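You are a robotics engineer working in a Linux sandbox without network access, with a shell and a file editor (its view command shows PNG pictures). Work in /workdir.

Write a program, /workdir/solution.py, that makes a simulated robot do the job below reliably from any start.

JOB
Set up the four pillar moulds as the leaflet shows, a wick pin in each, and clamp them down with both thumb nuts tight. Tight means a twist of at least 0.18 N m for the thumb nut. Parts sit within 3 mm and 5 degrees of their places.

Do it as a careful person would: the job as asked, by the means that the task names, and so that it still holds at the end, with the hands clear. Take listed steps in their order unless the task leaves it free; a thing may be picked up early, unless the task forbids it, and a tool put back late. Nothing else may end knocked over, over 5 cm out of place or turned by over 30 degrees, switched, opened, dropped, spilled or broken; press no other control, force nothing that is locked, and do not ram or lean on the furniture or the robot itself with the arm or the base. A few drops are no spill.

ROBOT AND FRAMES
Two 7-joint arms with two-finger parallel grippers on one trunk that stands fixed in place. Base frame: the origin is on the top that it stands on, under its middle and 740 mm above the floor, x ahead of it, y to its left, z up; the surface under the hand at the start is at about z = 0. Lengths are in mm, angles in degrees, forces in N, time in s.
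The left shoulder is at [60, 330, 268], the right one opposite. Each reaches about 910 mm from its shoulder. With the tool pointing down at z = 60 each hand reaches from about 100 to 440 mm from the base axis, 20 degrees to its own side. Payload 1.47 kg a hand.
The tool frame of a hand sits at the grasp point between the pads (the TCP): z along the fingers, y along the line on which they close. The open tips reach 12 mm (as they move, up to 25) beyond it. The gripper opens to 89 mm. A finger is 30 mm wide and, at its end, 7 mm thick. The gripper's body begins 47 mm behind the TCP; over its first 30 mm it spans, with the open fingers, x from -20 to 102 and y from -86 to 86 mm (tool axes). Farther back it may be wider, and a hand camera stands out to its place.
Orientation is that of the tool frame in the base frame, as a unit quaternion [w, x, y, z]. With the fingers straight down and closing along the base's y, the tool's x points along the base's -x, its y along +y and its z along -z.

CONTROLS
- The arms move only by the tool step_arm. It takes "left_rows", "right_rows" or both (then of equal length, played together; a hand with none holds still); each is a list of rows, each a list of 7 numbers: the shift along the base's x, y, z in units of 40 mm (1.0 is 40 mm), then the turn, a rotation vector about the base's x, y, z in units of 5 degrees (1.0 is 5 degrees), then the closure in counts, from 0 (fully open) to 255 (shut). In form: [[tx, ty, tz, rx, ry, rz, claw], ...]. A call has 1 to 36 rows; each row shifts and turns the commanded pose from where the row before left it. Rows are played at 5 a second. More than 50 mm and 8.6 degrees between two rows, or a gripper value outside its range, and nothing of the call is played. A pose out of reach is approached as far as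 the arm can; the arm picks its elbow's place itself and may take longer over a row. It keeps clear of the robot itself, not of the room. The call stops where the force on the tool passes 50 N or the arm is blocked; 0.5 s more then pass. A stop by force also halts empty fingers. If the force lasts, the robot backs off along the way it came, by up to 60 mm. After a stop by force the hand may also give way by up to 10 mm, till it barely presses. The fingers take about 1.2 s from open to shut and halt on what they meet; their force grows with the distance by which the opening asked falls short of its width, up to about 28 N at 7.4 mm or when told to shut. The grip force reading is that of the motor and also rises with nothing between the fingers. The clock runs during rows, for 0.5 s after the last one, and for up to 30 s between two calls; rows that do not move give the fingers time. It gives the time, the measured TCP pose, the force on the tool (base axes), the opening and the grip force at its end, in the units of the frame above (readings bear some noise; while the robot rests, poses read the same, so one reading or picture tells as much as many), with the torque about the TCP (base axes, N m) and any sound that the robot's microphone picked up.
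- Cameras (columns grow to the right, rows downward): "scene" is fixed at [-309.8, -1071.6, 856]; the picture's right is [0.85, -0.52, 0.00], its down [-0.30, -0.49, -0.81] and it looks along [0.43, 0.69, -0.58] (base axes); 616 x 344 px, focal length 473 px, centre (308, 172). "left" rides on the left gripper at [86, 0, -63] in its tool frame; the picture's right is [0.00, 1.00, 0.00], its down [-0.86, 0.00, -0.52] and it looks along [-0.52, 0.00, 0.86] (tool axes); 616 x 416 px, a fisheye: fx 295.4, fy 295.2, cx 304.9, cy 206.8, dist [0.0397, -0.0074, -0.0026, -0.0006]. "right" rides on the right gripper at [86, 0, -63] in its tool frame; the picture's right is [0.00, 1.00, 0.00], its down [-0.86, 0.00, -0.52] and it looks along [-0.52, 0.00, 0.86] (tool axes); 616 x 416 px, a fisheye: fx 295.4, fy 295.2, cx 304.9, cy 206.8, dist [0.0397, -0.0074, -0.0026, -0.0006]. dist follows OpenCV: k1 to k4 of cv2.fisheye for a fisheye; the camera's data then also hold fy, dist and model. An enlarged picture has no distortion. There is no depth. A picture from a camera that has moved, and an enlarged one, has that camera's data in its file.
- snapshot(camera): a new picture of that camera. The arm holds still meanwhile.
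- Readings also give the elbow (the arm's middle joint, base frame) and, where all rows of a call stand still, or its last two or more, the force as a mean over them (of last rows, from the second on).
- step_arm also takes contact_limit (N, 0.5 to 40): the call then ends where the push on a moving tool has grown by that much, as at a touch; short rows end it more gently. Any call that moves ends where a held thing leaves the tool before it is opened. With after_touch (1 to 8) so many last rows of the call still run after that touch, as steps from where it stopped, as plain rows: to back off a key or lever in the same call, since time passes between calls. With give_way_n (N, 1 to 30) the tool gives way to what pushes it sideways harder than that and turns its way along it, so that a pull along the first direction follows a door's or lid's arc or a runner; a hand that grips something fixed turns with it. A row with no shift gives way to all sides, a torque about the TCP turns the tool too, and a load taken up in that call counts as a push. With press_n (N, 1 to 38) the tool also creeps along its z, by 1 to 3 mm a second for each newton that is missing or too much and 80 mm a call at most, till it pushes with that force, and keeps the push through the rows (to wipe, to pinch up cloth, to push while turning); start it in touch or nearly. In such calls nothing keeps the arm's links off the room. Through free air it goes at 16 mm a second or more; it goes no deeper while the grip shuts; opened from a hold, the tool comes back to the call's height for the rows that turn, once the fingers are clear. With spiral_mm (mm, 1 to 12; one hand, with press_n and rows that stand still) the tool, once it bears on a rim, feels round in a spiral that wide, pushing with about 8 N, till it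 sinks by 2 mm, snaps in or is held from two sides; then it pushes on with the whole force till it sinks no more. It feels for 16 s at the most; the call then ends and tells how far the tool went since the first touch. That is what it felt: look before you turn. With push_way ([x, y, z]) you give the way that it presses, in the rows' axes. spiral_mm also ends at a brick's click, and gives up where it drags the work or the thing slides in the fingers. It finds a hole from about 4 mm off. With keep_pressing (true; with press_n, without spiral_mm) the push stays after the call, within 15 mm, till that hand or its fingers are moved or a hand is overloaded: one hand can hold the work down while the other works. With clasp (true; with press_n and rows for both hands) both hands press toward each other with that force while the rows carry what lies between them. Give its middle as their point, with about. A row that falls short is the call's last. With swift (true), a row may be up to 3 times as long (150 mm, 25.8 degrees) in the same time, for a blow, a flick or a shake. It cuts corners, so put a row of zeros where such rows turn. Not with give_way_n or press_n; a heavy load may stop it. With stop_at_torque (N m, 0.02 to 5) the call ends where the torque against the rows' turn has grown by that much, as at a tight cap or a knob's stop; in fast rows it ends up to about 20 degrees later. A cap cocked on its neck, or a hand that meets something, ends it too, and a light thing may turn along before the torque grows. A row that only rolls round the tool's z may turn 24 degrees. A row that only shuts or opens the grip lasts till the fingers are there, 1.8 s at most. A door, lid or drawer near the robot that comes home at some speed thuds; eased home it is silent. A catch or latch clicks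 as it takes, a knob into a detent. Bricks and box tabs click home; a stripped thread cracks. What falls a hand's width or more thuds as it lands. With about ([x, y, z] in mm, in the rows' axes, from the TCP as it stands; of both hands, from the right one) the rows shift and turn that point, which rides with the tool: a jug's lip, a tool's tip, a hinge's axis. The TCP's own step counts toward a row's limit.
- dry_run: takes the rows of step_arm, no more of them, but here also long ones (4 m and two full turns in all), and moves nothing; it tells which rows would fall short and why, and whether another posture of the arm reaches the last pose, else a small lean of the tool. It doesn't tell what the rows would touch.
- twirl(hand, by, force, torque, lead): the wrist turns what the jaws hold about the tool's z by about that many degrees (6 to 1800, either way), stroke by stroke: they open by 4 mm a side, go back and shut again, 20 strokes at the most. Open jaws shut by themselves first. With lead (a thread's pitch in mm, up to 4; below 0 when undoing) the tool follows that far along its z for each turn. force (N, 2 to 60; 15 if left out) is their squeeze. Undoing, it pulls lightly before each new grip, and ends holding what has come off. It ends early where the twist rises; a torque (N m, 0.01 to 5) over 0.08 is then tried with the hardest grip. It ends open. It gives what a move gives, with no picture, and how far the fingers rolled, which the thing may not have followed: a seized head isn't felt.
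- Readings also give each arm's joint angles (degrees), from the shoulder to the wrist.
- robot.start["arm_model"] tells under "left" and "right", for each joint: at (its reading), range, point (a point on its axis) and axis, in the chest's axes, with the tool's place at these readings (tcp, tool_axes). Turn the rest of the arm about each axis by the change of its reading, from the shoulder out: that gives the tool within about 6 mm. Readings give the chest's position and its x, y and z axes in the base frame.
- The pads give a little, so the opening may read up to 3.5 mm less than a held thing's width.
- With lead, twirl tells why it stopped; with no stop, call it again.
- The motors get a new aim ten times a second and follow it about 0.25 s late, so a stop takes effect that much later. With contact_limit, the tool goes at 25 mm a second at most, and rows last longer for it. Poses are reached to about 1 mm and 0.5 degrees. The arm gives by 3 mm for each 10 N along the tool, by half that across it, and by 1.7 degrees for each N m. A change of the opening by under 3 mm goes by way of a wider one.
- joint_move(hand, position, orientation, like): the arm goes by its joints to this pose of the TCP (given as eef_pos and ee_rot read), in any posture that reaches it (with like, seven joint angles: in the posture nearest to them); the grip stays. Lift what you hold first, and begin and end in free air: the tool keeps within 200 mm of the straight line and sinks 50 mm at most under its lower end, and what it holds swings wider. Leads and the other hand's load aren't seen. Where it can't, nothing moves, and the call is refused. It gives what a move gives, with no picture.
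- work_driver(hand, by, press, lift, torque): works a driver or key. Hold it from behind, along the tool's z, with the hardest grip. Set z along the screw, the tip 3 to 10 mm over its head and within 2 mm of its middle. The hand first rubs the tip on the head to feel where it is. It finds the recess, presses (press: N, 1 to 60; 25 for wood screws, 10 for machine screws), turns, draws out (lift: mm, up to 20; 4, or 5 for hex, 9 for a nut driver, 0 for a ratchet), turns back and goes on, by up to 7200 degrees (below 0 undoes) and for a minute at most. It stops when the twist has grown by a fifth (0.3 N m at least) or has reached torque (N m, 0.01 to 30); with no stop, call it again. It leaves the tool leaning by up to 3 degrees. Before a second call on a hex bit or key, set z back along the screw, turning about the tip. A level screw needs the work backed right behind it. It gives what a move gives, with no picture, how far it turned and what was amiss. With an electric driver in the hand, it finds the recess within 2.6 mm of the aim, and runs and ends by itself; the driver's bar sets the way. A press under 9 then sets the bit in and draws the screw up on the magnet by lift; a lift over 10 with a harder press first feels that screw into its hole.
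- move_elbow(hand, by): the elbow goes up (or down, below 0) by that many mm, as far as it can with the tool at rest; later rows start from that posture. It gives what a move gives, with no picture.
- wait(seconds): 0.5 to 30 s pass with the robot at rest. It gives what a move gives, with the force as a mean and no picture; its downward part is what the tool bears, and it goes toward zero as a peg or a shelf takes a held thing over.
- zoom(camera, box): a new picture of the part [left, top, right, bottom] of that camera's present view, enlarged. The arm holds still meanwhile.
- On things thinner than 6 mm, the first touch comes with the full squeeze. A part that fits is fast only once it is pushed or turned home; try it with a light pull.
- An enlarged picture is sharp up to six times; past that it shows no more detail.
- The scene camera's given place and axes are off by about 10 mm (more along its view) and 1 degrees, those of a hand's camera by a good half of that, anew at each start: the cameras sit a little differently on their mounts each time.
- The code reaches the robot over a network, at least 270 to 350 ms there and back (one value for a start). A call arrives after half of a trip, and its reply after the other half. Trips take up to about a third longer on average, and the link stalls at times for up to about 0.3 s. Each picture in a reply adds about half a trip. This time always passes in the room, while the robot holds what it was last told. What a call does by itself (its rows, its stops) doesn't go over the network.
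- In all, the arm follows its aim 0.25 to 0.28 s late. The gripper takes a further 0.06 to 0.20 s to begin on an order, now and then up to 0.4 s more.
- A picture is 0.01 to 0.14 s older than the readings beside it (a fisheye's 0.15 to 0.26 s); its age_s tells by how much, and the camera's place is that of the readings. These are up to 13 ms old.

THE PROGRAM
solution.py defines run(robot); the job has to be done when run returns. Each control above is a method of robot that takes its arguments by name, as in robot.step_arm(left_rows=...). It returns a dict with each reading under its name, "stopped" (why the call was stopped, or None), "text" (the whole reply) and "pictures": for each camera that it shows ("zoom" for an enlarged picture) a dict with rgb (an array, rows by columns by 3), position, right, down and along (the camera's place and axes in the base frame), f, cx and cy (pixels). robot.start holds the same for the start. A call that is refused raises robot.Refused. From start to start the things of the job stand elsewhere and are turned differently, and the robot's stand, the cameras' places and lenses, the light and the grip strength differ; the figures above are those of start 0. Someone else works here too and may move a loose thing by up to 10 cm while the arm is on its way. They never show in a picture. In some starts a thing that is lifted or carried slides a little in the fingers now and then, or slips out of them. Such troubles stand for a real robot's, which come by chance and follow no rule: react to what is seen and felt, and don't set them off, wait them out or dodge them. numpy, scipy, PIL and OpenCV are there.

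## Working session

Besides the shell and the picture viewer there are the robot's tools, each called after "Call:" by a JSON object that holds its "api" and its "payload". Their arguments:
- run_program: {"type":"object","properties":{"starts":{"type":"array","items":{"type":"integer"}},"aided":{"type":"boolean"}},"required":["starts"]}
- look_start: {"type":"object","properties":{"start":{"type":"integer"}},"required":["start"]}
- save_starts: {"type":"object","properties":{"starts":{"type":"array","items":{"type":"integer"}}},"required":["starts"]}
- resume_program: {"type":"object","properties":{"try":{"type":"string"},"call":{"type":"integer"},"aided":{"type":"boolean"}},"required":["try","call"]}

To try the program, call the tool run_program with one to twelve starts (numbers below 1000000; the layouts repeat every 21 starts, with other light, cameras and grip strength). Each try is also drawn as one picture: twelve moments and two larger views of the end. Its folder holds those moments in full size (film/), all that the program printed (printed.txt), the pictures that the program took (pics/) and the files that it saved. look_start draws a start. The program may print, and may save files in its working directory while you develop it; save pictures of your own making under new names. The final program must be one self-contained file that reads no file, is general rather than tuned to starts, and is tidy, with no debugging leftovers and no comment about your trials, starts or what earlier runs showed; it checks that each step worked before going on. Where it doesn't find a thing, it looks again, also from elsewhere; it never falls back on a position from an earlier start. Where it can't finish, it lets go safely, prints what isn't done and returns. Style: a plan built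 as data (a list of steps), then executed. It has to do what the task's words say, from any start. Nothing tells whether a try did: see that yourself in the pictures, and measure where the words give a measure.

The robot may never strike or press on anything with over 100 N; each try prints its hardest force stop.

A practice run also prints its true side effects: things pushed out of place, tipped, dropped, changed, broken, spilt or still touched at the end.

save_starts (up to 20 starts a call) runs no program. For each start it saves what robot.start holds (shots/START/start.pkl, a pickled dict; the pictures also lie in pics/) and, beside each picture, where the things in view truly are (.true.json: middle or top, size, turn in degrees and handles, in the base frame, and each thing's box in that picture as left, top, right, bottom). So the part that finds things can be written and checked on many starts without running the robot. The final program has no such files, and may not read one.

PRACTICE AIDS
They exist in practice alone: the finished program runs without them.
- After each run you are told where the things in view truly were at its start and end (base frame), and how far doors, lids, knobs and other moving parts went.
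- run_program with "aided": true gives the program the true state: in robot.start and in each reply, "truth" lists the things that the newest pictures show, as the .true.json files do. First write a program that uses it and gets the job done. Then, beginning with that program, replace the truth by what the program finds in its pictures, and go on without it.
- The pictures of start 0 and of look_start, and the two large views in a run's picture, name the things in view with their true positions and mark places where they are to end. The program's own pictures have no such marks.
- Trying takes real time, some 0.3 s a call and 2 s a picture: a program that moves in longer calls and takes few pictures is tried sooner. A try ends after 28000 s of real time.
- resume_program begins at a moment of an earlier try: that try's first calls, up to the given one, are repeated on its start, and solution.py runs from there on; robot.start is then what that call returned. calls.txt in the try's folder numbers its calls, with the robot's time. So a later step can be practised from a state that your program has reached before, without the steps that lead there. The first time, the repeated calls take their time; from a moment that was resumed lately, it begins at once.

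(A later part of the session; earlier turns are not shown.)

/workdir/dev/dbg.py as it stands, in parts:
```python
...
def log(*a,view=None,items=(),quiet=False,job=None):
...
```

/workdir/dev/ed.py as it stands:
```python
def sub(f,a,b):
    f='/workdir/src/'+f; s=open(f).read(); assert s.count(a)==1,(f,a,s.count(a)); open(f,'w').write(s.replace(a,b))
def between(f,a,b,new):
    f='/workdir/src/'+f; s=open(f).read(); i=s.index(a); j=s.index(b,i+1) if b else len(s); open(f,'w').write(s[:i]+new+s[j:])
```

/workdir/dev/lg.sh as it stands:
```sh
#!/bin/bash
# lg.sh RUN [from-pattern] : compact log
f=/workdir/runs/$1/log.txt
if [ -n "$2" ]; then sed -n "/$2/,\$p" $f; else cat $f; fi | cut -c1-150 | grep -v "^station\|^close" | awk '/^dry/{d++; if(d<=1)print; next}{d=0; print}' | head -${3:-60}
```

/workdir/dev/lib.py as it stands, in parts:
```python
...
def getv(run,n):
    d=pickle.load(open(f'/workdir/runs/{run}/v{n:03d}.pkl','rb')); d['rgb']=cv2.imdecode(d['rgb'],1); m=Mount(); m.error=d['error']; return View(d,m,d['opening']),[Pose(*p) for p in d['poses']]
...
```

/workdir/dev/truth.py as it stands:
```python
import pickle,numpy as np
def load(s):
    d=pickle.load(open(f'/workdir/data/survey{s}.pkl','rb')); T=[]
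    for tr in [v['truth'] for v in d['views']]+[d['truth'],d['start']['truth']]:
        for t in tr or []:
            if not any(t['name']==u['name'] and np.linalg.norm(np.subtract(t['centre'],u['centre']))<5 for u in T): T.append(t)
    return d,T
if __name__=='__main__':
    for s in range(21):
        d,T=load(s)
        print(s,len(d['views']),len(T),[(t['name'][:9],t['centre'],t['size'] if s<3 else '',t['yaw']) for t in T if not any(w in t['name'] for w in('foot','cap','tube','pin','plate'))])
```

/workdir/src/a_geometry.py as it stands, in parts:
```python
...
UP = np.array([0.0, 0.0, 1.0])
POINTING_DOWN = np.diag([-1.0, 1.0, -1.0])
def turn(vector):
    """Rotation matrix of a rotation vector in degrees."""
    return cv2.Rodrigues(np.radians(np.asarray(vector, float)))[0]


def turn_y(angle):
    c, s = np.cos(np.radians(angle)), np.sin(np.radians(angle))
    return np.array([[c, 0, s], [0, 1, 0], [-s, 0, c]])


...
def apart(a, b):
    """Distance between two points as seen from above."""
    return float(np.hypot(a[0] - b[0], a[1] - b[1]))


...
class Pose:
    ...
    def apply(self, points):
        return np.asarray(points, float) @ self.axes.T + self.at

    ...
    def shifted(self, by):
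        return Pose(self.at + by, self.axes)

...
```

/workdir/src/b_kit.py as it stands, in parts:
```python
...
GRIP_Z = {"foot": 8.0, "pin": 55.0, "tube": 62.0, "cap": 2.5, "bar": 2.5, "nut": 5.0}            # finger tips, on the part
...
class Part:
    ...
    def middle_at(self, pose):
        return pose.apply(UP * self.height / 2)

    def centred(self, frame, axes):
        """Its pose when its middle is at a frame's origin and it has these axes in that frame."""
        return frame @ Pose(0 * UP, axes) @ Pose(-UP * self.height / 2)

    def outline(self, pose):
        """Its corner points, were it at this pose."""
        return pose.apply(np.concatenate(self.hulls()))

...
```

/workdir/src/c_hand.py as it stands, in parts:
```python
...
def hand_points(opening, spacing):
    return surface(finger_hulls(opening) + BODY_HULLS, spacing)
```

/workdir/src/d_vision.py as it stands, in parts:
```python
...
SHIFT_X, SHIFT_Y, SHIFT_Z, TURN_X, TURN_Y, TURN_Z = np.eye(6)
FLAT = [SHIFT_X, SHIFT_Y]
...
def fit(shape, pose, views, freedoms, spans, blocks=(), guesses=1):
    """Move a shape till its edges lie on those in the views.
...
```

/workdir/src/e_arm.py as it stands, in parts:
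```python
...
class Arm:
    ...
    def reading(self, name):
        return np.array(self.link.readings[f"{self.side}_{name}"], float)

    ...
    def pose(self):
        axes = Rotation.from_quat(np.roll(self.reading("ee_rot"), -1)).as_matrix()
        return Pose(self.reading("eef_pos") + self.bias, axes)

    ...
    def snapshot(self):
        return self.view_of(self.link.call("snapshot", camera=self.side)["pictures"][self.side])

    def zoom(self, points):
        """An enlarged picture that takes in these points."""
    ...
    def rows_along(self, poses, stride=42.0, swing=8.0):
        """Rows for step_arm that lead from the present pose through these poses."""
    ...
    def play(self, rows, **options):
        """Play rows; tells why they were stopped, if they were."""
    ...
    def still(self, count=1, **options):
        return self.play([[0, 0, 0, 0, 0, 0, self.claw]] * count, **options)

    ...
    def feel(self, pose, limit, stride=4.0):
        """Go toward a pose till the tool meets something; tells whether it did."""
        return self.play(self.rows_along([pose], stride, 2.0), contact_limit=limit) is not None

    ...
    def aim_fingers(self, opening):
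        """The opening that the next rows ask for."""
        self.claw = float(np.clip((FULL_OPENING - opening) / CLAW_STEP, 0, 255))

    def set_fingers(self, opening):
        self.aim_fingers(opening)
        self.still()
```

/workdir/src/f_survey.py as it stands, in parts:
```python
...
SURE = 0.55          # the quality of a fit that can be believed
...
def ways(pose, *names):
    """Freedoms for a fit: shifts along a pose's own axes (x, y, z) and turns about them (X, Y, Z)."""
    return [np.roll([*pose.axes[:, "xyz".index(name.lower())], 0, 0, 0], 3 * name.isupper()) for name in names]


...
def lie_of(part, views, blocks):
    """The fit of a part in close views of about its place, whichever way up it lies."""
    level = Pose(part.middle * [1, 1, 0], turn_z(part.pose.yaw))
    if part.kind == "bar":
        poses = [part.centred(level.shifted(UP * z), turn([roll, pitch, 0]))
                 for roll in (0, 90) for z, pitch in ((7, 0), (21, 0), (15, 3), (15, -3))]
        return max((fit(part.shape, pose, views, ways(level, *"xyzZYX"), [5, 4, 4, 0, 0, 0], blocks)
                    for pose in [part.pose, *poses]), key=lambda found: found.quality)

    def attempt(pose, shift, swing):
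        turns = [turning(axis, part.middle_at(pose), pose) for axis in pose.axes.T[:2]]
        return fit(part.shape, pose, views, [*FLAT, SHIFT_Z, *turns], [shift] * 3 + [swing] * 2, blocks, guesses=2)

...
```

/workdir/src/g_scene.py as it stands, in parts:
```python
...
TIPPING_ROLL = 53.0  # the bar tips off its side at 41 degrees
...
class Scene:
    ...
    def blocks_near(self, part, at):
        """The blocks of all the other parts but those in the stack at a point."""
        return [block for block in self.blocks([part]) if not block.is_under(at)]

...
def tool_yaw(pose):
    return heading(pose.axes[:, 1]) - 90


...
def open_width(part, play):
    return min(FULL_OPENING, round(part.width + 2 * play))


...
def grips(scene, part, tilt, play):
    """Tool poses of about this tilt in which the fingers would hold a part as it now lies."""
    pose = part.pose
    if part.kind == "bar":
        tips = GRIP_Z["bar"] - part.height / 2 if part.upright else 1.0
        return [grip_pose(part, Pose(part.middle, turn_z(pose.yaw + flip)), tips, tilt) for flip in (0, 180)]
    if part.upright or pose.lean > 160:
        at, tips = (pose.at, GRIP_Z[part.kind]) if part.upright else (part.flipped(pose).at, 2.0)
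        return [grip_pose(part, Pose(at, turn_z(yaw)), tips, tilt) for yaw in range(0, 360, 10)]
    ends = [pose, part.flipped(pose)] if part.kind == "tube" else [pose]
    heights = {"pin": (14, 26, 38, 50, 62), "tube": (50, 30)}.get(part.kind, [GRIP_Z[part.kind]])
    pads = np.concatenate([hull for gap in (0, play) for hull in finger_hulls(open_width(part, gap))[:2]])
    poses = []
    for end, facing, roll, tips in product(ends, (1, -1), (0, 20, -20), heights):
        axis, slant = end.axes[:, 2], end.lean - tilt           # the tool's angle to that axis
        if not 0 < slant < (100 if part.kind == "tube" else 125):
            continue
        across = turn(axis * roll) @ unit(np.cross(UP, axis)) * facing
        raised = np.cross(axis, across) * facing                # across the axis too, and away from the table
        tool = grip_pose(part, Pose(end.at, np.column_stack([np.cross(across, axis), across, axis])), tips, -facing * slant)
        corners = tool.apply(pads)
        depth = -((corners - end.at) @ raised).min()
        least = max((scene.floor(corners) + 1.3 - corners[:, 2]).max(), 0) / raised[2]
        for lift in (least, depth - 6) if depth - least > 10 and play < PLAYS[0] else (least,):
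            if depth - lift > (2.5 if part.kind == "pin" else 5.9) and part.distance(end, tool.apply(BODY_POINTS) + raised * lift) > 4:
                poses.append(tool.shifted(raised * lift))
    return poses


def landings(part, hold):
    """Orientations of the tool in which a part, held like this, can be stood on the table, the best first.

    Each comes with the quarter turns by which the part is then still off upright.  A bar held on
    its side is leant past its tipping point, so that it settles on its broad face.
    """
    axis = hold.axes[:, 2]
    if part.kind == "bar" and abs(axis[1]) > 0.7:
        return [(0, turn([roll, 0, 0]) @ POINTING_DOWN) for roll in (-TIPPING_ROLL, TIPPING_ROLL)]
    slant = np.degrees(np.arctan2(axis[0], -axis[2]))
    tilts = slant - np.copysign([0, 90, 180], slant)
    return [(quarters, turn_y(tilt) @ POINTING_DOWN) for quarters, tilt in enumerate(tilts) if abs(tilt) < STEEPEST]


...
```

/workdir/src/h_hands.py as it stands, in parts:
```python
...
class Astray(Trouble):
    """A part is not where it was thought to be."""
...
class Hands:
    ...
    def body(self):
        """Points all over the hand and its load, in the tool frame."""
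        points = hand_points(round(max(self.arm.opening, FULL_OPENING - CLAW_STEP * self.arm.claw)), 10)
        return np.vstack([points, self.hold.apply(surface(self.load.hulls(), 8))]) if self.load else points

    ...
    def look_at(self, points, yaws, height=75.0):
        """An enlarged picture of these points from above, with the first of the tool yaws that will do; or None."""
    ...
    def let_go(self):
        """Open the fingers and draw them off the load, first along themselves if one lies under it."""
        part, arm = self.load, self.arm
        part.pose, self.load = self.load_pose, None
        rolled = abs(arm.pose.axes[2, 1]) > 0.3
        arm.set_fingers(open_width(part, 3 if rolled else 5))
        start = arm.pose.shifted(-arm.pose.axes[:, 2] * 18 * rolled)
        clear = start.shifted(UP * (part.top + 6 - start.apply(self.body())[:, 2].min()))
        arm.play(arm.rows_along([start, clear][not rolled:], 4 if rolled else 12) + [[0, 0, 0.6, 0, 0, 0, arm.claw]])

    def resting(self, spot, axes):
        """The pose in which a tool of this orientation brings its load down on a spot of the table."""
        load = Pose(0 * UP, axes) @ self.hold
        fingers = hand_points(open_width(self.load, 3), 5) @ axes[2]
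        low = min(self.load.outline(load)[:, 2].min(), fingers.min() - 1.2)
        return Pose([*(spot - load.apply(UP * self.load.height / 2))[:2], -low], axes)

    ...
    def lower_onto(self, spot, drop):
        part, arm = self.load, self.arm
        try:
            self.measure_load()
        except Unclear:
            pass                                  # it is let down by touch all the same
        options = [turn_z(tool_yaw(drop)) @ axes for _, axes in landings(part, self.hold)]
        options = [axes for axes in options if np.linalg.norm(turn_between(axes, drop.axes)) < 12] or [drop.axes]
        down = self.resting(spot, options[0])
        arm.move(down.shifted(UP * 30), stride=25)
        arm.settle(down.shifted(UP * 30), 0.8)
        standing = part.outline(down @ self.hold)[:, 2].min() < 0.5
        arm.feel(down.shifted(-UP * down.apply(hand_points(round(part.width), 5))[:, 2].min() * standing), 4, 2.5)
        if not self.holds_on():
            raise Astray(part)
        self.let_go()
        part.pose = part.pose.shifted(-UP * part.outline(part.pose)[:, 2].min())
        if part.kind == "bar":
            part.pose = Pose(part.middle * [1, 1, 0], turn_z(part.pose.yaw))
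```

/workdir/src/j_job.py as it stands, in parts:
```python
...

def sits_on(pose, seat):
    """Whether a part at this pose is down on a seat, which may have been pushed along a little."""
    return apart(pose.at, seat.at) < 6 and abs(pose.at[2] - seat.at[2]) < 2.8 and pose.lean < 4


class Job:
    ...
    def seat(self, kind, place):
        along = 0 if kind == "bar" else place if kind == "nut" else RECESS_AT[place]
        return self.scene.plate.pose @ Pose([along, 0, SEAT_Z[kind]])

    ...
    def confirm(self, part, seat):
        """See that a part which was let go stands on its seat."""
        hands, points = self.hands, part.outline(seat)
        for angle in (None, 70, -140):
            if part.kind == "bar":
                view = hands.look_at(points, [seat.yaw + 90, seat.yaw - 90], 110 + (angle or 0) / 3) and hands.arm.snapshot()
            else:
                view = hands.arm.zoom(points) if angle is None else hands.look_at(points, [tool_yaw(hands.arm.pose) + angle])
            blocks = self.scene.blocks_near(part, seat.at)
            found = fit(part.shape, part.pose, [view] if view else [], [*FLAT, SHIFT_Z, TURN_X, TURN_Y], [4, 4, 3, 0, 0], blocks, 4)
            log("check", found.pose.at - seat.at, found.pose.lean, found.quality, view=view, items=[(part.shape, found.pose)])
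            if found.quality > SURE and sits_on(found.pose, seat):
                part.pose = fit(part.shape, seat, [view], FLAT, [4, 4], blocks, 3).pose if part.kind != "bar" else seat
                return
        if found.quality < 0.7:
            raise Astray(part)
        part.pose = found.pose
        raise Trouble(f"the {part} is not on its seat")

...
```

```bash
cd /workdir; ls runs/025_start77/film runs/025_start77 | grep -v "^[ov][0-9]" | head -60; sed -n '664,672p;716,722p' runs/025_start77/calls.txt; grep -h "^== " runs/025_start*/log.txt | awk -F'[][]' '{n=split($2,a," "); j1=a[1]<0?-a[1]:a[1]; j2=a[2]<0?-a[2]:a[2]; j3=a[3]<0?-a[3]:a[3]; if (j1>110||j2>70||j3>95) print}'; grep -c "" runs/025_start77/log.txt; grep -h "blocked\|^short" runs/025_start*/log.txt | cut -c1-200; cat dev/lib.py
```

```text
runs/025_start77:
calls.txt
film
film.png
log.txt
pics
printed.txt
s0084.pkl
s0113.pkl
s0140.pkl
s0163.pkl
s0189.pkl
s0212.pkl
s0235.pkl
s0257.pkl
s0286.pkl
s0312.pkl
s0336.pkl
s0360.pkl
s0382.pkl
s0410.pkl
s0462.pkl
s0490.pkl
s0513.pkl
s0542.pkl
s0570.pkl
s0622.pkl
s0648.pkl
s0664.pkl
s0693.pkl
s0709.pkl
s0717.pkl
s0886.pkl
s1066.pkl
s1274.pkl
s1457.pkl
s1667.pkl
solution.py

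runs/025_start77/film:
00_0s.png
01_75s.png
02_176s.png
03_345s.png
04_534s.png
05_909s.png
06_1123s.png
07_1682s.png
08_2090s.png
09_2855s.png
10_3337s.png
11_3799s.png
664 1285.3 s zoom
665 1287.0 s dry_run
666 1287.3 s dry_run
667 1287.7 s dry_run
668 1288.0 s dry_run
669 1288.3 s dry_run
670 1291.9 s step_arm
671 1292.2 s snapshot
672 1293.8 s step_arm
716 1517.0 s step_arm
717 1517.3 s zoom
718 1518.3 s dry_run
719 1523.7 s step_arm
720 1524.0 s zoom
721 1527.5 s step_arm
722 1527.9 s zoom
== green cap right 1.05 -20.0 0.0 797.9 [-45.  38. 105. 140. -43.  60. -72.] 
== green foot left 1.73 -110.0 0.0 513.4 [  4. -79.  55. 165.  53.  88.  86.] 
== nut right 51.18 -60.0 0.0 1710.6 [ 17. -75.  40. 172.  38.  81. -98.] 
== nut left 37.68 -130.0 30.0 2069.3 [ 160.  -76.  -53.  164.  -41.  114. -161.] 
== nut left 0.01 -70.0 0.0 2341.2 [-28. -78.  46. 161.  45.  92.  95.] 
== red cap left 0.27 -110.0 0.0 857.1 [ -1. -75.  65. 156.  61.  86.  91.] 
== blue cap right 1.48 -230.0 0.0 995.1 [ -6. -92.  62. 158.  64. 102.  64.] 
== nut left 0.81 -90.0 0.0 1291.9 [ 150.  -86.  -69.  143.  -71.  100. -155.] 
== red cap left 1.55 -120.0 0.0 724.8 [  8. -82.  58. 163.  57.  91.  82.] 
== green cap right 0.28 -90.0 0.0 873.8 [-17.  42.  98. 134. -47.  64.  21.] 
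== blue cap right 0.68 90.0 0.0 925.2 [-26. -82.  63. 156.  62.  93.  85.] 
== pin left 10.5 -110.0 10.0 528.5 [-96. -64. 117.  57.  63.  82. 104.] 
== blue tube left 13.36 -210.0 10.0 676.7 [-13. -78.  44. 170.  37.  94. -36.] 
== yellow foot left 1.77 -130.0 0.0 251.1 [ 18. -81.  56. 165.  55.  90.  81.] 
== red cap left 3.81 -150.0 0.0 689.3 [-77. -53. 125.  75.  43.  74.  78.] 
666
short [395.47 290.52 136.06] [322.44   6.87 232.26] [ -3.  -17.6  10.1 151.1   4.   46.5  93.7] ition: [-0.1, -0.0, 268.0] chest axes: [[1.0, 0.0002, 0.0], [-0.0002, 1.0, 0.0], [0.0, 0.0, 1.0]] stoppe
short [ 306.15 -162.93  130.21] [252.28 -37.66 174.81] [-14.  -38.   49.1 157.2  34.9  55.2 -46.8] ition: [0.1, -0.0, 268.1] chest axes: [[1.0, 0.0001, 0.0], [-0.0001, 1.0, 0.0], [0.0, 0.0, 1.0]] stop
short [297.59 245.24 147.  ] [323.88 273.17 169.9 ] [ 36.7  41.8  43.8  82.3 -30.   68.  -49.7] right_elbow: [217.2, -172.1, 459.9] right joints allow a turn about the tool's z of: [240.0, -140.0] che
short [193.14 134.98  75.46] [323.66 273.38 169.82] [ 23.6 -39.6  41.7 172.8  37.6  44.9 106.7] st position: [-0.1, -0.2, 267.9] chest axes: [[1.0, 0.0, 0.0], [0.0, 1.0, 0.0], [0.0, 0.0, 1.0]] stopped
stopped stopped in row 9 (left hand): the arm was blocked (forearm on something outside); the commanded pose is now the measured one None 
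short [297.87 148.38 137.66] [385.6  153.36 173.96] [52.6 25.3 13.6 97.6 -7.3 67.9 -2.7] 0.1, -0.0, 268.0] chest axes: [[1.0, 0.0, 0.0001], [0.0, 1.0, 0.0001], [-0.0001, -0.0001, 1.0]] stopped in row 
short [358.39 425.38 135.66] [402.18 342.85 199.56] [-50.7 -27.7  34.1 155.6  19.7  49.4 117. ] ition: [0.1, -0.0, 268.0] chest axes: [[1.0, -0.0001, 0.0], [0.0001, 1.0, 0.0], [0.0, 0.0, 1.0]] stopped
import glob,sys,os,pickle,time
os.environ.setdefault('OMP_NUM_THREADS','1')
def log(*a,**k): pass
for f in sorted(glob.glob('/workdir/src/*.py')): exec(compile(open(f).read(),f,'exec'))
sys.path.insert(0,'/workdir/dev')
from truth import load
np.set_printoptions(precision=2,suppress=True,linewidth=170)
def overlay(view,items,scale=1):
    im=cv2.resize(view.rgb,None,fx=scale,fy=scale,interpolation=cv2.INTER_CUBIC).copy()
    m=cv2.resize(view.open_pixels,None,fx=scale,fy=scale,interpolation=cv2.INTER_NEAREST)
    cv2.drawContours(im,cv2.findContours(m,cv2.RETR_LIST,cv2.CHAIN_APPROX_NONE)[0],-1,(0,255,255),1)
    for shape,pose in items:
        P=shape.seen_from(pose.inverse().apply(view.eye.at),np.linalg.norm(view.eye.at-pose.at)<.45*view.focal[0])[0]
        for u,v in (view.project(pose.apply(P))+.5)*scale-.5:
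            if 0<=u<im.shape[1] and 0<=v<im.shape[0]: cv2.circle(im,(int(round(u)),int(round(v))),1,(255,0,255),-1)
    return im
def save(ims,cols=3,out='/tmp/t.png'):
    h=max(i.shape[0] for i in ims); w=max(i.shape[1] for i in ims); cols=min(cols,len(ims)); rows=(len(ims)+cols-1)//cols
    W=np.zeros((h*rows,w*cols,3),np.uint8)
    for k,i in enumerate(ims):
        if i.ndim==2: i=np.dstack([i]*3)
        W[k//cols*h:k//cols*h+i.shape[0],k%cols*w:k%cols*w+i.shape[1]]=np.clip(i,0,255)
    cv2.imwrite(out,W[...,::-1])

def getv(run,n):
    d=pickle.load(open(f'/workdir/runs/{run}/v{n:03d}.pkl','rb')); d['rgb']=cv2.imdecode(d['rgb'],1); m=Mount(); m.error=d['error']; return View(d,m,d['opening']),[Pose(*p) for p in d['poses']]
def crop(v,items,c,half,scale):
    im=overlay(v,items,scale); u=(v.project(np.array(c,float))*scale).astype(int); h=half*scale
    im=cv2.copyMakeBorder(im,h,h,h,h,0); return im[max(u[1],0):u[1]+2*h,max(u[0],0):u[0]+2*h]
def survey_views(s):
    d,T=load(s); M={k:Mount() for k in SIDES}
    for k,e in pickle.load(open(f'/workdir/data/mount{s}.pkl','rb')).items(): M[k].error=e
    return [View(v['pic'],M[v['hand']]) for v in d['views']],T
def mosaic(V,z=0):
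    L=[from_above(v,v.rgb,z) for v in V]; g=np.stack(np.meshgrid(MAP_X,MAP_Y),-1)
    D=np.array([np.where(seen,np.linalg.norm(g-v.eye.at[:2],axis=2),1e4) for v,(im,seen) in zip(V,L)])
    A=np.array([im for im,_ in L]); k=D.argmin(0)
    return np.take_along_axis(A,k[None,...,None],0)[0]*(D.min(0)<1e4)[...,None].astype(np.uint8)
def survey_parts(s):
    P,L=pickle.load(open(f'/workdir/data/parts{s}.pkl','rb')); return [Part(k,c,Pose(a,x)) for k,c,a,x in P],Pose(*L)
def load_state(run,call):
    S=pickle.load(open(f'/workdir/runs/{run}/s{call:04d}.pkl','rb')); sc=Scene()
    sc.parts=[Part(k,c,Pose(*p)) for k,c,p in S['parts']]; sc.leaflet=Pose(*S['leaflet'])
    c=sc.clutter; c.counts[:,1]=2*(np.unpackbits(S['solid'])[:np.prod(S['shape'])].reshape(S['shape'])[:26]==0); c.forget([])
    return sc,S
def height_map(sc):
    h=sc.clutter.solid.sum(0)*12; im=cv2.applyColorMap(np.uint8(np.clip(h,0,255)),cv2.COLORMAP_JET)[...,::-1].copy(); im[h==0]=255
    for b in sc.blocks()+ROBOT_BLOCKS: im[np.abs(b.beside(sc.clutter.map))<2.5]=0
    return cv2.resize(im,None,fx=2,fy=2,interpolation=cv2.INTER_NEAREST).transpose(1,0,2)[::-1,::-1]
def why(sc,part,side,tool,play=7):
    pts=np.vstack([tool.apply(hand_points(open_width(part,g),5)) for g in (0,play)])
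    blocks=[b for b in sc.blocks([part]) if not b.is_under(part.pose.at)]
    back,along,up=sc.leaflet.inverse().apply(pts).T; s,c=np.sin(np.radians(LEAFLET_LEAN)),np.cos(np.radians(LEAFLET_LEAN))
    P=[posture(side,tool.shifted(UP*r)) for r in (0,160)]
    return dict(spin=spin(side,tool),parts=min(b.distance(pts).min() for b in blocks),robot=min(b.distance(pts).min() for b in ROBOT_BLOCKS),
      leaf=outside(up*s-back*c,np.abs(along)-LEAFLET_HALF,up-LEAFLET_LENGTH*c).min()-3,wall=sc.leaflet.at[0]+LEAFLET_DEPTH-pts[:,0].max(),clut=sc.clutter.distance(pts).min(),
      arm=min(arm_room(side,pts+UP*r) for r in (0,110)),low=pts[:,2].min(),strain=max(p[1] for p in P) if all(P) else -1)
def run_views(run,S=None):
    V=[];sides=[]
    for l in open(f'/workdir/runs/{run}/log.txt'):
        if l.startswith('station'): sides.append((l.split()[1],int(l.split('[')[-1].split(']')[0])))
        elif l.startswith('found'): break
    M={s:Mount() for s in SIDES}
    for side,n in sides:
        v=getv(run,n)[0]; v.mount=M[side]
        if S: v.mount.error=S['arms'][side][0]; v.open_pixels=v.mask_hand()
        V.append(v)
    return V,M
def first_state(run): return load_state(run,int(sorted(glob.glob(f'/workdir/runs/{run}/s0*.pkl'))[0][-8:-4]))
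def rough_views(run):
    """station views with the mounts as they are after the first calibration (cached)"""
    views,M=run_views(run); f=f'/workdir/data/rough_{run}.pkl'
    if not os.path.exists(f):
        learn_mounts(list(M.values()), views, rough_rings(views), ((16, 0.3), (6, 0.5), (3, 0.7))); pickle.dump({k:m.error for k,m in M.items()},open(f,'wb'))
    for k,e in pickle.load(open(f,'rb')).items(): M[k].error=e
    for v in views: v.open_pixels=v.mask_hand()
    return views
import types
def job_of(sc,S):
    j=Job.__new__(Job); j.scene=sc; j.hands=types.SimpleNamespace(side=S['side'],load=None,scene=sc); j.filled={k:sc.parts[i] for k,i in S['filled'].items()}; j.lost=[]; j.vouched=[]; return j
def states(run): return [int(f[-8:-4]) for f in sorted(glob.glob(f'/workdir/runs/{run}/s[0-9]*.pkl'))]
```

```bash
cd /workdir; dev/lg.sh 025_start103 "STEP set in the foot of the red" 75; echo; grep -h "^bump\|^spiral" runs/025_start*/log.txt | cut -c1-150
```

```text
STEP set in the foot of the red mould call 85 t=192
park ('right', array([ -54.5,   -8.7,  128.8,  117.4,    8.5,   57.6, -157.1])) 
== red foot left 13.15 -50.0 10.0 226.2 [-59. -33.  64. 146.  26.  59. 115.] 
see red foot [-0.52  0.37  0.  ] 1.0 [025]
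see red foot [-1.85 -1.91  0.  ] 0.04 [026]
TROUBLE the red foot is not where it was 
again ['red foot'] 
likely red foot [373.69 366.83  10.  ] 0.0 1.0 1.0 
likely red foot [297.74 -33.56  26.  ] 0.0 0.22 1.0 
likely red foot [329.14  20.14  26.  ] 0.0 0.19 1.0 
likely red foot [338.1  -14.53  26.  ] 0.0 0.13 1.0 
likely red foot [-66. 128.  10.] 0.0 0.0 0.0 
likely red foot [-66.  82.  10.] 0.0 0.0 0.0 
study red foot [373.46 367.15   0.31] 0.0 0.16 0.98 1.0 [031]
study red foot [373.46 367.15   0.31] 0.0 0.16 0.98 1.0 [032]
study red foot [373.46 367.15   0.31] 0.0 0.16 0.98 1.0 [033]
STEP set in the foot of the red mould call 125 t=281
== red foot left 11.12 -10.0 10.0 289.6 [-36. -16.  31. 146.   6.  57. 160.] 
see red foot [-0.89 -0.43  0.  ] 1.0 [034]
see red foot [0.16 0.1  0.  ] 0.94 [035]
grip 57.2 26.7 [-0.12  0.87  0.17] [ 0.7  0.4 -0.2] 
hold [-0.35 -0.22  0.35] [ 0.   -0.18  0.  ] 0.9 0.9 [036]
seat [0.14 0.68 0.  ] 0.94 24 [037]
ready [0.33 0.09 0.23] [-0.14 -0.26  0.01] 
touch [ 0.23 -0.11  4.03] [ 0.1  0.3 -1.5] 
press 2.02 [-1.   0.3  4.4] 
press 1.93 [-2.6  0.2  6.7] 
check [ 0.76 -0.68  2.7 ] 5.05 0.85 [038]
check [ 0.63 -1.47  3.31] 3.86 0.94 [039]
check [ 1.25 -0.82  2.94] 5.34 0.96 [040]
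TROUBLE the red foot is not on its seat 
STEP set in the foot of the red mould call 164 t=359
== red foot right 11.55 -140.0 10.0 371.0 [  8.  27.  56. 113. -36.  47.  44.] 
see red foot [0.03 0.34 0.  ] 0.67 [041]
see red foot [1.12 0.91 0.  ] 0.69 [042]
grip 58.4 27.2 [-0.76  0.17 -0.17] [-2.3  0.9  1. ] 
hold [-3.46 -0.38  1.67] [-0.   -1.89 -0.  ] 0.73 0.73 [043]
== red foot right 8.91 -110.0 10.0 408.0 [ 59. -23.  12. 158.   8.  34.  -6.] 
see red foot [-0.63  0.8   0.  ] 0.96 [044]
see red foot [ 0.09 -0.32  0.  ] 0.51 [045]
grip 57.6 27.5 [-0.38 -0.31  0.67] [-0.5  0.5  1.4] 
hold [-0.61  0.16  1.08] [-0.    2.94  0.  ] 0.62 0.72 [046]
seat [-0.19  0.04  0.  ] 1.0 21 [047]
ready [ 0.28 -1.08  0.17] [-0.14 -0.38  0.48] 
touch [0.28 0.32 1.87] [-0.2 -0.3  0.1] 
press 1.55 [-3.1 -4.7  8.5] 
check [0.15 0.54 0.31] 0.46 0.97 [048]
STEP set in the foot of the yellow mould call 211 t=442
== yellow foot left 3.68 -80.0 0.0 464.2 [-48.   1.  41. 133.  -1.  46.  94.] 
see yellow foot [-1.23 -0.14  0.  ] 0.94 [049]
see yellow foot [-0.08  0.4   0.  ] 0.87 [050]
grip 51.8 27.5 [-0.3  -0.12 -0.85] [0.2 0.1 0.5] 
hold [-0.41 -0.34  0.51] [ 0.   -0.66 -0.  ] 0.79 0.8 [051]
seat [-0.   0.3  0. ] 1.0 27 [052]
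ready [ 0.35  0.46 -0.29] [-0.09 -0.05  0.29] 
touch [ 0.15 -0.04 -0.59] [-0.9 -0.7  0.9] 
check [ 0.01 -0.3  -0.24] 0.07 0.84 [053]
STEP set in the foot of the green mould call 238 t=496
park ('left', array([-36.3,  -9.6,  80.4, 146.3,  14.4,  36.7,  90.7])) 
== green foot left 1.73 -110.0 0.0 513.4 [  4. -79.  55. 165.  53.  88.  86.] 
see green foot [-0.28  0.56  0.  ] 1.0 [054]
see green foot [-0.26  0.65  0.  ] 0.99 [055]
grip 44.9 27.0 [-1.01  0.51  0.74] [-1.  -0.1 -0.1] 
hold [-0.81 -0.24  0.71] [ 0.   -0.64  0.  ] 0.68 0.69 [056]
seat [-0.28 -0.04  0.  ] 1.0 28 [057]
ready [-0.17 -0.06  0.06] [ 0.05 -0.03  0.18] 
touch [ 0.23 -0.16 -0.04] [-0.4 -0.7 -0.1] 
check [0.33 0.58 0.74] 0.34 0.86 [058]
STEP set in the foot of the blue mould call 265 t=545
== blue foot left 44.53 -230.0 20.0 554.1 [ 46. -56.   4. 171.   2.  84.  -4.] 
see blue foot [0.05 0.42 0.  ] 1.0 [059]
see blue foot [ 0.62 -0.18  0.  ] 0.97 [060]
grip 39.8 28.0 [-0.35 -0.79 -1.  ] [-0.1 -0.2  0.9] 
hold [-0.76 -0.21  0.28] [ 0.   -0.45 -0.  ] 0.74 0.76 [061]
seat [-0.08 -0.2   0.  ] 1.0 41 [062]

spiral 0.3 [-2.5 -0.4  9.4] None 
spiral -0.66 [0.3 0.3 1.2] stopped in row 2 (left hand): it sank and bears again, or is held from two sides; the commanded pose is now the measured on
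spiral 2.09 [ -6.6 -10.2  11. ] None 
spiral -0.02 [0.2 1.  2. ] stopped in row 2 (left hand): it sank and bears again, or is held from two sides; the commanded pose is now the measured on
spiral -1.18 [ 0.  -1.1  1.8] stopped in row 2 (right hand): it sank and bears again, or is held from two sides; the commanded pose is now the measure
spiral -2.1 [0.2 0.4 7.6] None 
spiral -2.22 [-1.3 -0.2  9.9] None 
spiral -0.38 [-0.5 -0.7  1.1] stopped in row 2 (left hand): it sank and bears again, or is held from two sides; the commanded pose is now the measured
spiral -1.09 [0.3 1.8 6. ] None 
spiral 0.87 [-0.2  0.8 -0.2] stopped in row 2 (left hand): it sank and bears again, or is held from two sides; the commanded pose is now the measured 
spiral 0.89 [-0.3  2.9  6.2] None 
spiral -3.3 [ 1.7 -0.3  6.5] None 
spiral -0.32 [ 0.  -2.9  7.4] None 
```

```bash
cd /workdir; python3 - <<'E'
import glob,re,numpy as np
rows={}
for f in glob.glob('runs/025_start*/log.txt'):
    k=None
    for l in open(f):
        if l.startswith('STEP'): k=l.split()[4]
        if l.startswith('check'):
            v=[float(x) for x in re.findall(r'-?\d+\.?\d*',l.split('check')[1])]
            rows.setdefault(k,[]).append(v[:5])
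for k,v in rows.items():
    v=np.array(v); print(k,len(v),'xy',np.sort(np.hypot(v[:,0],v[:,1]))[-4:].round(1),'z',np.sort(v[:,2])[[0,1,-5,-4,-3,-2,-1]],'lean',np.sort(v[:,3])[-6:],'q',np.sort(v[:,4])[:4])
E
grep -h "^twirl" runs/025_start*/log.txt | grep -v " None None" | cut -c1-100 | awk '{$2="";$3=""; print}' | cut -d'[' -f1 | sort | uniq -c; grep -n "Link.call\|def call" -r src | head
```

```text
foot 51 xy [1.7 2.7 3.2 4.4] z [-1.08 -0.77  2.48  2.63  2.7   2.94  3.31] lean [2.36 2.43 2.52 3.86 5.05 5.34] q [0.67 0.7  0.73 0.74]
pin 49 xy [1.6 1.7 1.8 1.8] z [-2.93 -2.32  0.25  0.45  1.01  1.17  2.56] lean [0.59 0.59 0.67 0.86 1.11 1.35] q [0.76 0.92 0.92 0.93]
tube 48 xy [2.1 2.2 2.3 2.7] z [-1.88 -1.75 -0.28 -0.16 -0.07 -0.01  0.78] lean [0.92 0.97 1.05 1.18 1.35 1.6 ] q [0.9  0.93 0.93 0.93]
cap 48 xy [1.1 1.2 1.4 2.5] z [-0.48 -0.41  0.39  0.4   0.41  0.54  0.61] lean [0.54 0.6  1.01 1.26 1.27 1.43] q [0.82 0.86 0.86 0.88]
bar 11 xy [1.2 1.4 1.7 1.7] z [-0.66 -0.51 -0.4  -0.33 -0.22 -0.11 -0.08] lean [0.54 0.83 0.9  0.93 0.95 1.12] q [0.85 0.85 0.88 0.91]
      1 twirl   it turns too hard, or the strokes slip, at about 0.18 N m None 
      1 twirl   it turns too hard, or the strokes slip, at about 0.23 N m None 
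     29 twirl   the twist at the wrist rose to the torque asked for None 
src/e_arm.py:76:    def call(self, control, **arguments):
```

```bash
cd /workdir; python3 - <<'E'
exec(open('dev/ed.py').read())
# F confirm with joint views
sub('j_job.py','''def sits_on(pose, seat):
    """Whether a part at this pose is down on a seat, which may have been pushed along a little."""
    return apart(pose.at, seat.at) < 6 and abs(pose.at[2] - seat.at[2]) < 2.8 and pose.lean < 4
''','''def sits_on(pose, seat, slack=1.0):
    """Whether a part at this pose is down on a seat, which may have been pushed along a little."""
    return max(apart(pose.at, seat.at) / 6, abs(pose.at[2] - seat.at[2]) / 2.2, pose.lean / 3.5) < slack
''')
between('j_job.py','''        hands, points = self.hands, part.outline(seat)
''','''        if found.quality < 0.7:
            raise Astray(part)
        part.pose = found.pose
''','''        hands, points, views = self.hands, part.outline(seat), []
        blocks = self.scene.blocks_near(part, seat.at)
        for angle, slack in ((0, 0.7), (70, 0.9), (-140, 1)):
            if part.kind == "bar":
                view = hands.look_at(points, [seat.yaw + 90, seat.yaw - 90], 110 + angle / 3) and hands.arm.snapshot()
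            else:
                view = hands.look_at(points, [tool_yaw(hands.arm.pose) + angle]) if angle else hands.arm.zoom(points)
            views += [view] if view else []
            found = fit(part.shape, part.pose, views, [*FLAT, SHIFT_Z, TURN_X, TURN_Y], [4, 4, 3, 0, 0], blocks, 4)
            log("check", found.pose.at - seat.at, found.pose.lean, found.quality, view=view, items=[(part.shape, found.pose)])
            if found.quality > SURE and sits_on(found.pose, seat, slack):
                part.pose = fit(part.shape, seat, views, FLAT, [4, 4], blocks, 3).pose if part.kind != "bar" else seat
                return
''')
E
cat dev/ed.py; sed -n '/def confirm/,/def insert/p' src/j_job.py
```

```text
def sub(f,a,b):
    f='/workdir/src/'+f; s=open(f).read(); assert s.count(a)==1,(f,a,s.count(a)); open(f,'w').write(s.replace(a,b))
def between(f,a,b,new):
    f='/workdir/src/'+f; s=open(f).read(); i=s.index(a); j=s.index(b,i+1) if b else len(s); open(f,'w').write(s[:i]+new+s[j:])
    def confirm(self, part, seat):
        """See that a part which was let go stands on its seat."""
        hands, points, views = self.hands, part.outline(seat), []
        blocks = self.scene.blocks_near(part, seat.at)
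        for angle, slack in ((0, 0.7), (70, 0.9), (-140, 1)):
            if part.kind == "bar":
                view = hands.look_at(points, [seat.yaw + 90, seat.yaw - 90], 110 + angle / 3) and hands.arm.snapshot()
            else:
                view = hands.look_at(points, [tool_yaw(hands.arm.pose) + angle]) if angle else hands.arm.zoom(points)
            views += [view] if view else []
            found = fit(part.shape, part.pose, views, [*FLAT, SHIFT_Z, TURN_X, TURN_Y], [4, 4, 3, 0, 0], blocks, 4)
            log("check", found.pose.at - seat.at, found.pose.lean, found.quality, view=view, items=[(part.shape, found.pose)])
            if found.quality > SURE and sits_on(found.pose, seat, slack):
                part.pose = fit(part.shape, seat, views, FLAT, [4, 4], blocks, 3).pose if part.kind != "bar" else seat
                return
        if found.quality < 0.7:
            raise Astray(part)
        part.pose = found.pose
        raise Trouble(f"the {part} is not on its seat")

    def insert(self, kind, place):
```

```bash
cd /workdir; python3 - <<'E'
exec(open('dev/ed.py').read())
sub('g_scene.py','''        tips = GRIP_Z["bar"] - part.height / 2 if part.upright else 1.0
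''','''        tips = GRIP_Z["bar"] - part.height / 2 if part.upright else 2.0       # on its side, it must stand out far
''')
E
sed -n '/^def grips/,/^    if part.upright or/p' src/g_scene.py; cat src/a_geometry.py | sed -n 1,153p
```

```text
def grips(scene, part, tilt, play):
    """Tool poses of about this tilt in which the fingers would hold a part as it now lies."""
    pose = part.pose
    if part.kind == "bar":
        tips = GRIP_Z["bar"] - part.height / 2 if part.upright else 2.0       # on its side, it must stand out far
        return [grip_pose(part, Pose(part.middle, turn_z(pose.yaw + flip)), tips, tilt) for flip in (0, 180)]
    if part.upright or pose.lean > 160:
"""Set up the pillar mould kit: feet, wick pins, tubes, caps, clamp bar and thumb nuts.

The hand cameras survey the table and calibrate themselves on the coloured parts.
The leaflet's steps are then laid out as a plan and carried out one by one; each
part is found again just before it is gripped, measured in the hand, set in by
touch and checked in a picture.  Lengths are in mm and angles in degrees.
"""
from copy import copy
from dataclasses import dataclass, field
from functools import lru_cache
from itertools import chain, islice, product

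import cv2
import numpy as np
from scipy import ndimage
from scipy.optimize import least_squares
from scipy.sparse import coo_matrix
from scipy.sparse.csgraph import dijkstra
from scipy.spatial import ConvexHull
from scipy.spatial.transform import Rotation

# ------------------------------------------------------------------ geometry

UP = np.array([0.0, 0.0, 1.0])
POINTING_DOWN = np.diag([-1.0, 1.0, -1.0])


def turn(vector):
    """Rotation matrix of a rotation vector in degrees."""
    return cv2.Rodrigues(np.radians(np.asarray(vector, float)))[0]


def turn_y(angle):
    c, s = np.cos(np.radians(angle)), np.sin(np.radians(angle))
    return np.array([[c, 0, s], [0, 1, 0], [-s, 0, c]])


def turn_z(angle):
    c, s = np.cos(np.radians(angle)), np.sin(np.radians(angle))
    return np.array([[c, -s, 0], [s, c, 0], [0, 0, 1]])


def turn_between(start, end):
    """Rotation vector (degrees, base axes) that takes one orientation to another."""
    return Rotation.from_matrix(end @ start.T).as_rotvec(degrees=True)


def heading(vector):
    return float(np.degrees(np.arctan2(vector[1], vector[0])))


def wrap(angle):
    return (angle + 180) % 360 - 180


def unit(vector):
    return vector / np.maximum(np.linalg.norm(vector, axis=-1, keepdims=True), 1e-9)


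def apart(a, b):
    """Distance between two points as seen from above."""
    return float(np.hypot(a[0] - b[0], a[1] - b[1]))


@dataclass
class Pose:
    """A frame: its origin and its axes (as columns)."""
    at: np.ndarray
    axes: np.ndarray = field(default_factory=lambda: np.eye(3))

    def __post_init__(self):
        self.at = np.array(self.at, float)

    def __matmul__(self, other):
        return Pose(self.apply(other.at), self.axes @ other.axes)

    def apply(self, points):
        return np.asarray(points, float) @ self.axes.T + self.at

    def inverse(self):
        return Pose(-self.at @ self.axes, self.axes.T)

    def shifted(self, by):
        return Pose(self.at + by, self.axes)

    def nudged(self, change):
        """Shifted by change[:3] and turned about its origin by change[3:]."""
        return Pose(self.at + change[:3], turn(change[3:]) @ self.axes)

    @property
    def yaw(self):
        return heading(self.axes[:, 0])

    @property
    def lean(self):
        """Angle of its z from the vertical."""
        return float(np.degrees(np.arccos(np.clip(self.axes[2, 2], -1, 1))))


def outside(*gaps):
    """Distance from a box, given the signed distances from its faces; below zero inside."""
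    gaps = np.stack(np.broadcast_arrays(*gaps))
    return np.linalg.norm(np.maximum(gaps, 0), axis=0) + np.minimum(gaps.max(axis=0), 0)


@dataclass
class Block:
    """A solid from the table up to `top`, on a rectangle that is rounded out by `radius`."""
    at: np.ndarray
    radius: float
    top: float
    half: tuple = (0, 0)
    yaw: float = 0.0

    def beside(self, points):
        local = np.abs((points[..., :2] - self.at[:2]) @ turn_z(self.yaw)[:2, :2]) - self.half
        return outside(local[..., 0], local[..., 1]) - self.radius

    def distance(self, points):
        return outside(self.beside(points), points[..., 2] - self.top)

    def is_under(self, point):
        """Whether it is a round thing in the same stack as a point."""
        return apart(self.at, point) < 5 and max(self.half) < 10


def cheapest_path(costs, first, last):
    """The cells (rows and columns) of the cheapest way across a map of costs."""
    index = np.arange(costs.size).reshape(costs.shape)
    steps = [(index[:, :-1], index[:, 1:], 1), (index[:-1], index[1:], 1),
             (index[:-1, :-1], index[1:, 1:], np.sqrt(2)), (index[:-1, 1:], index[1:, :-1], np.sqrt(2))]
    starts, ends, lengths = np.hstack([[a.ravel(), b.ravel(), np.full(a.size, length)] for a, b, length in steps])
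    starts, ends = starts.astype(int), ends.astype(int)
    graph = coo_matrix((lengths * (costs.flat[starts] + costs.flat[ends]), (starts, ends)), (costs.size,) * 2)
    _, onward = dijkstra(graph, directed=False, indices=index[last], return_predecessors=True)
    path = [index[first]]
    while path[-1] != index[last]:
        path.append(onward[path[-1]])
    return np.unravel_index(path, costs.shape)


def surface(hulls, spacing):
    """Points all over the convex hulls of these sets of corners."""
    points = []
    for corners in hulls:
        for a, b, c in corners[ConvexHull(corners).simplices]:
            count = int(np.linalg.norm([a - b, b - c, c - a], axis=1).max() / spacing * 1.5) + 1
            u, v = np.triu_indices(count + 1)
            points.append(a + np.outer(u / count, b - a) + np.outer(1 - v / count, c - a))
    points = np.concatenate(points)
    return points[np.unique(np.rint(points / spacing), axis=0, return_index=True)[1]]
```

```bash
cd /workdir; python3 - <<'E'
exec(open('dev/ed.py').read())
sub('g_scene.py','''        return [(0, turn([roll, 0, 0]) @ POINTING_DOWN) for roll in (-TIPPING_ROLL, TIPPING_ROLL)]
''','''        level = turn_y(np.degrees(np.arctan(hold.axes[2, 0] / hold.axes[0, 0]))) @ POINTING_DOWN
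        return [(0, turn([roll, 0, 0]) @ level) for roll in (-TIPPING_ROLL, TIPPING_ROLL)]
''')
sub('g_scene.py','''else 2.0       # on its side, it must stand out far
''','''else 2.0      # to be tipped, it must stand out
''')
between('h_hands.py','''        """Open the fingers and draw them off the load''','''    def resting(''','''        """Open the fingers and draw them off the load, first sideways if it leans on one of them."""
        part, arm = self.load, self.arm
        part.pose, self.load = self.load_pose, None
        rolled = abs(arm.pose.axes[2, 1]) > 0.3
        start = arm.pose.shifted(-arm.pose.axes[:, 2] * [22, 22, 8] * rolled)
        arm.aim_fingers(open_width(part, 3 if rolled else 5))
        arm.still()
        clear = start.shifted(UP * (part.top + 6 - start.apply(self.body())[:, 2].min()))
        arm.play(arm.rows_along([start, clear][not rolled:], 3 if rolled else 12) + [[0, 0, 0.6, 0, 0, 0, arm.claw]])

''')
sub('h_hands.py','''        arm.aim_fingers(open_width(part, 3 if rolled else 5))
        arm.still()
''','''        arm.set_fingers(open_width(part, 2 if rolled else 5))
''')
sub('h_hands.py','''        standing = part.outline(down @ self.hold)[:, 2].min() < 0.5
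        arm.feel(down.shifted(-UP * down.apply(hand_points(round(part.width), 5))[:, 2].min() * standing), 4, 2.5)
''','''        standing = part.outline(down @ self.hold)[:, 2].min() < 0.5 or part.kind == "bar"
        arm.feel(down.shifted(-UP * (down.apply(hand_points(round(part.width), 5))[:, 2].min() + 1) * standing), 4, 2.5)
        log("down", arm.pose.at - down.at, part.outline(self.load_pose)[:, 2].min(), arm.reading("ft_force"))
''')
between('f_survey.py','''        poses = [part.centred(level.shifted(UP * z), turn([roll, pitch, 0]))''','''    def attempt(pose, shift, swing)''','''        poses = [part.pose] + [part.centred(level.shifted(UP * z), turn([roll, pitch, 0]))
                               for roll in (0, 90) for z, pitch in ((7.5, 0), (21, 0), (15, 3), (15, -3))]
        poses += [fit(part.shape, pose, views, ways(level, *"xyZ"), [6, 10, 4], blocks).pose for pose in poses]
        return max((fit(part.shape, pose, views, ways(level, *"xyzZYX"), [4, 3, 3, 0, 0, 0], blocks) for pose in poses),
                   key=lambda found: found.quality)

''')
E
cat > dev/barfit.py <<'E'
exec(open('/workdir/dev/lib.py').read())
for run,n in [('025_start86',99),('025_start86',105),('025_start86',113),('025_start86',117),('025_start65',107),('025_start65',113),('025_start65',133),('025_start65',153),('025_start65',167),('025_start65',173)]:
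    V=[getv(run,k) for k in range(n,n+4)]; p=Part('bar',None,V[0][1][0]); V=[v for v,_ in V]
    t=time.time(); r=lie_of(p,V,[]); print(run,n,p.middle,round(p.pose.yaw,1),'->',p.middle_at(r.pose),round(r.pose.yaw,1),round(r.pose.lean,1),round(r.quality,2),round(time.time()-t,1))
E
python3 dev/barfit.py
```

```text
025_start86 99 [347.82  82.4    8.63] 98.3 -> [347.82  82.41   8.61] 98.3 91.0 0.83 1.8
025_start86 105 [ 335.28 -211.31   11.02] -108.1 -> [ 338.23 -212.16    8.88] -109.7 88.1 0.76 1.7
025_start86 113 [ 334.52 -210.95   14.74] -107.7 -> [ 338.73 -212.37    7.96] -109.7 89.1 0.75 1.7
025_start86 117 [ 356.03 -164.47    7.73] 70.3 -> [ 357.51 -160.6     8.  ] 70.3 89.3 0.39 1.7
025_start65 107 [347.88  83.05   7.05] 98.3 -> [347.89  83.04   7.06] 98.3 90.3 0.74 1.6
025_start65 113 [ 334.43 -209.89   15.37] -100.4 -> [ 339.05 -211.32    9.31] -102.5 88.6 0.69 1.7
025_start65 133 [ 274.04 -210.5    25.55] -130.2 -> [ 268.73 -201.04   13.89] -128.9 90.1 0.49 1.6
025_start65 153 [ 265.95 -206.8    13.52] 51.7 -> [ 263.83 -204.77    8.53] 50.3 88.0 0.77 1.5
025_start65 167 [ 265.04 -205.81   11.31] 51.2 -> [ 263.96 -204.4     8.82] 50.4 88.4 0.78 1.5
025_start65 173 [ 273.   -209.88    7.64] 50.8 -> [ 274.26 -211.41    7.24] 49.9 1.5 0.94 1.7
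```

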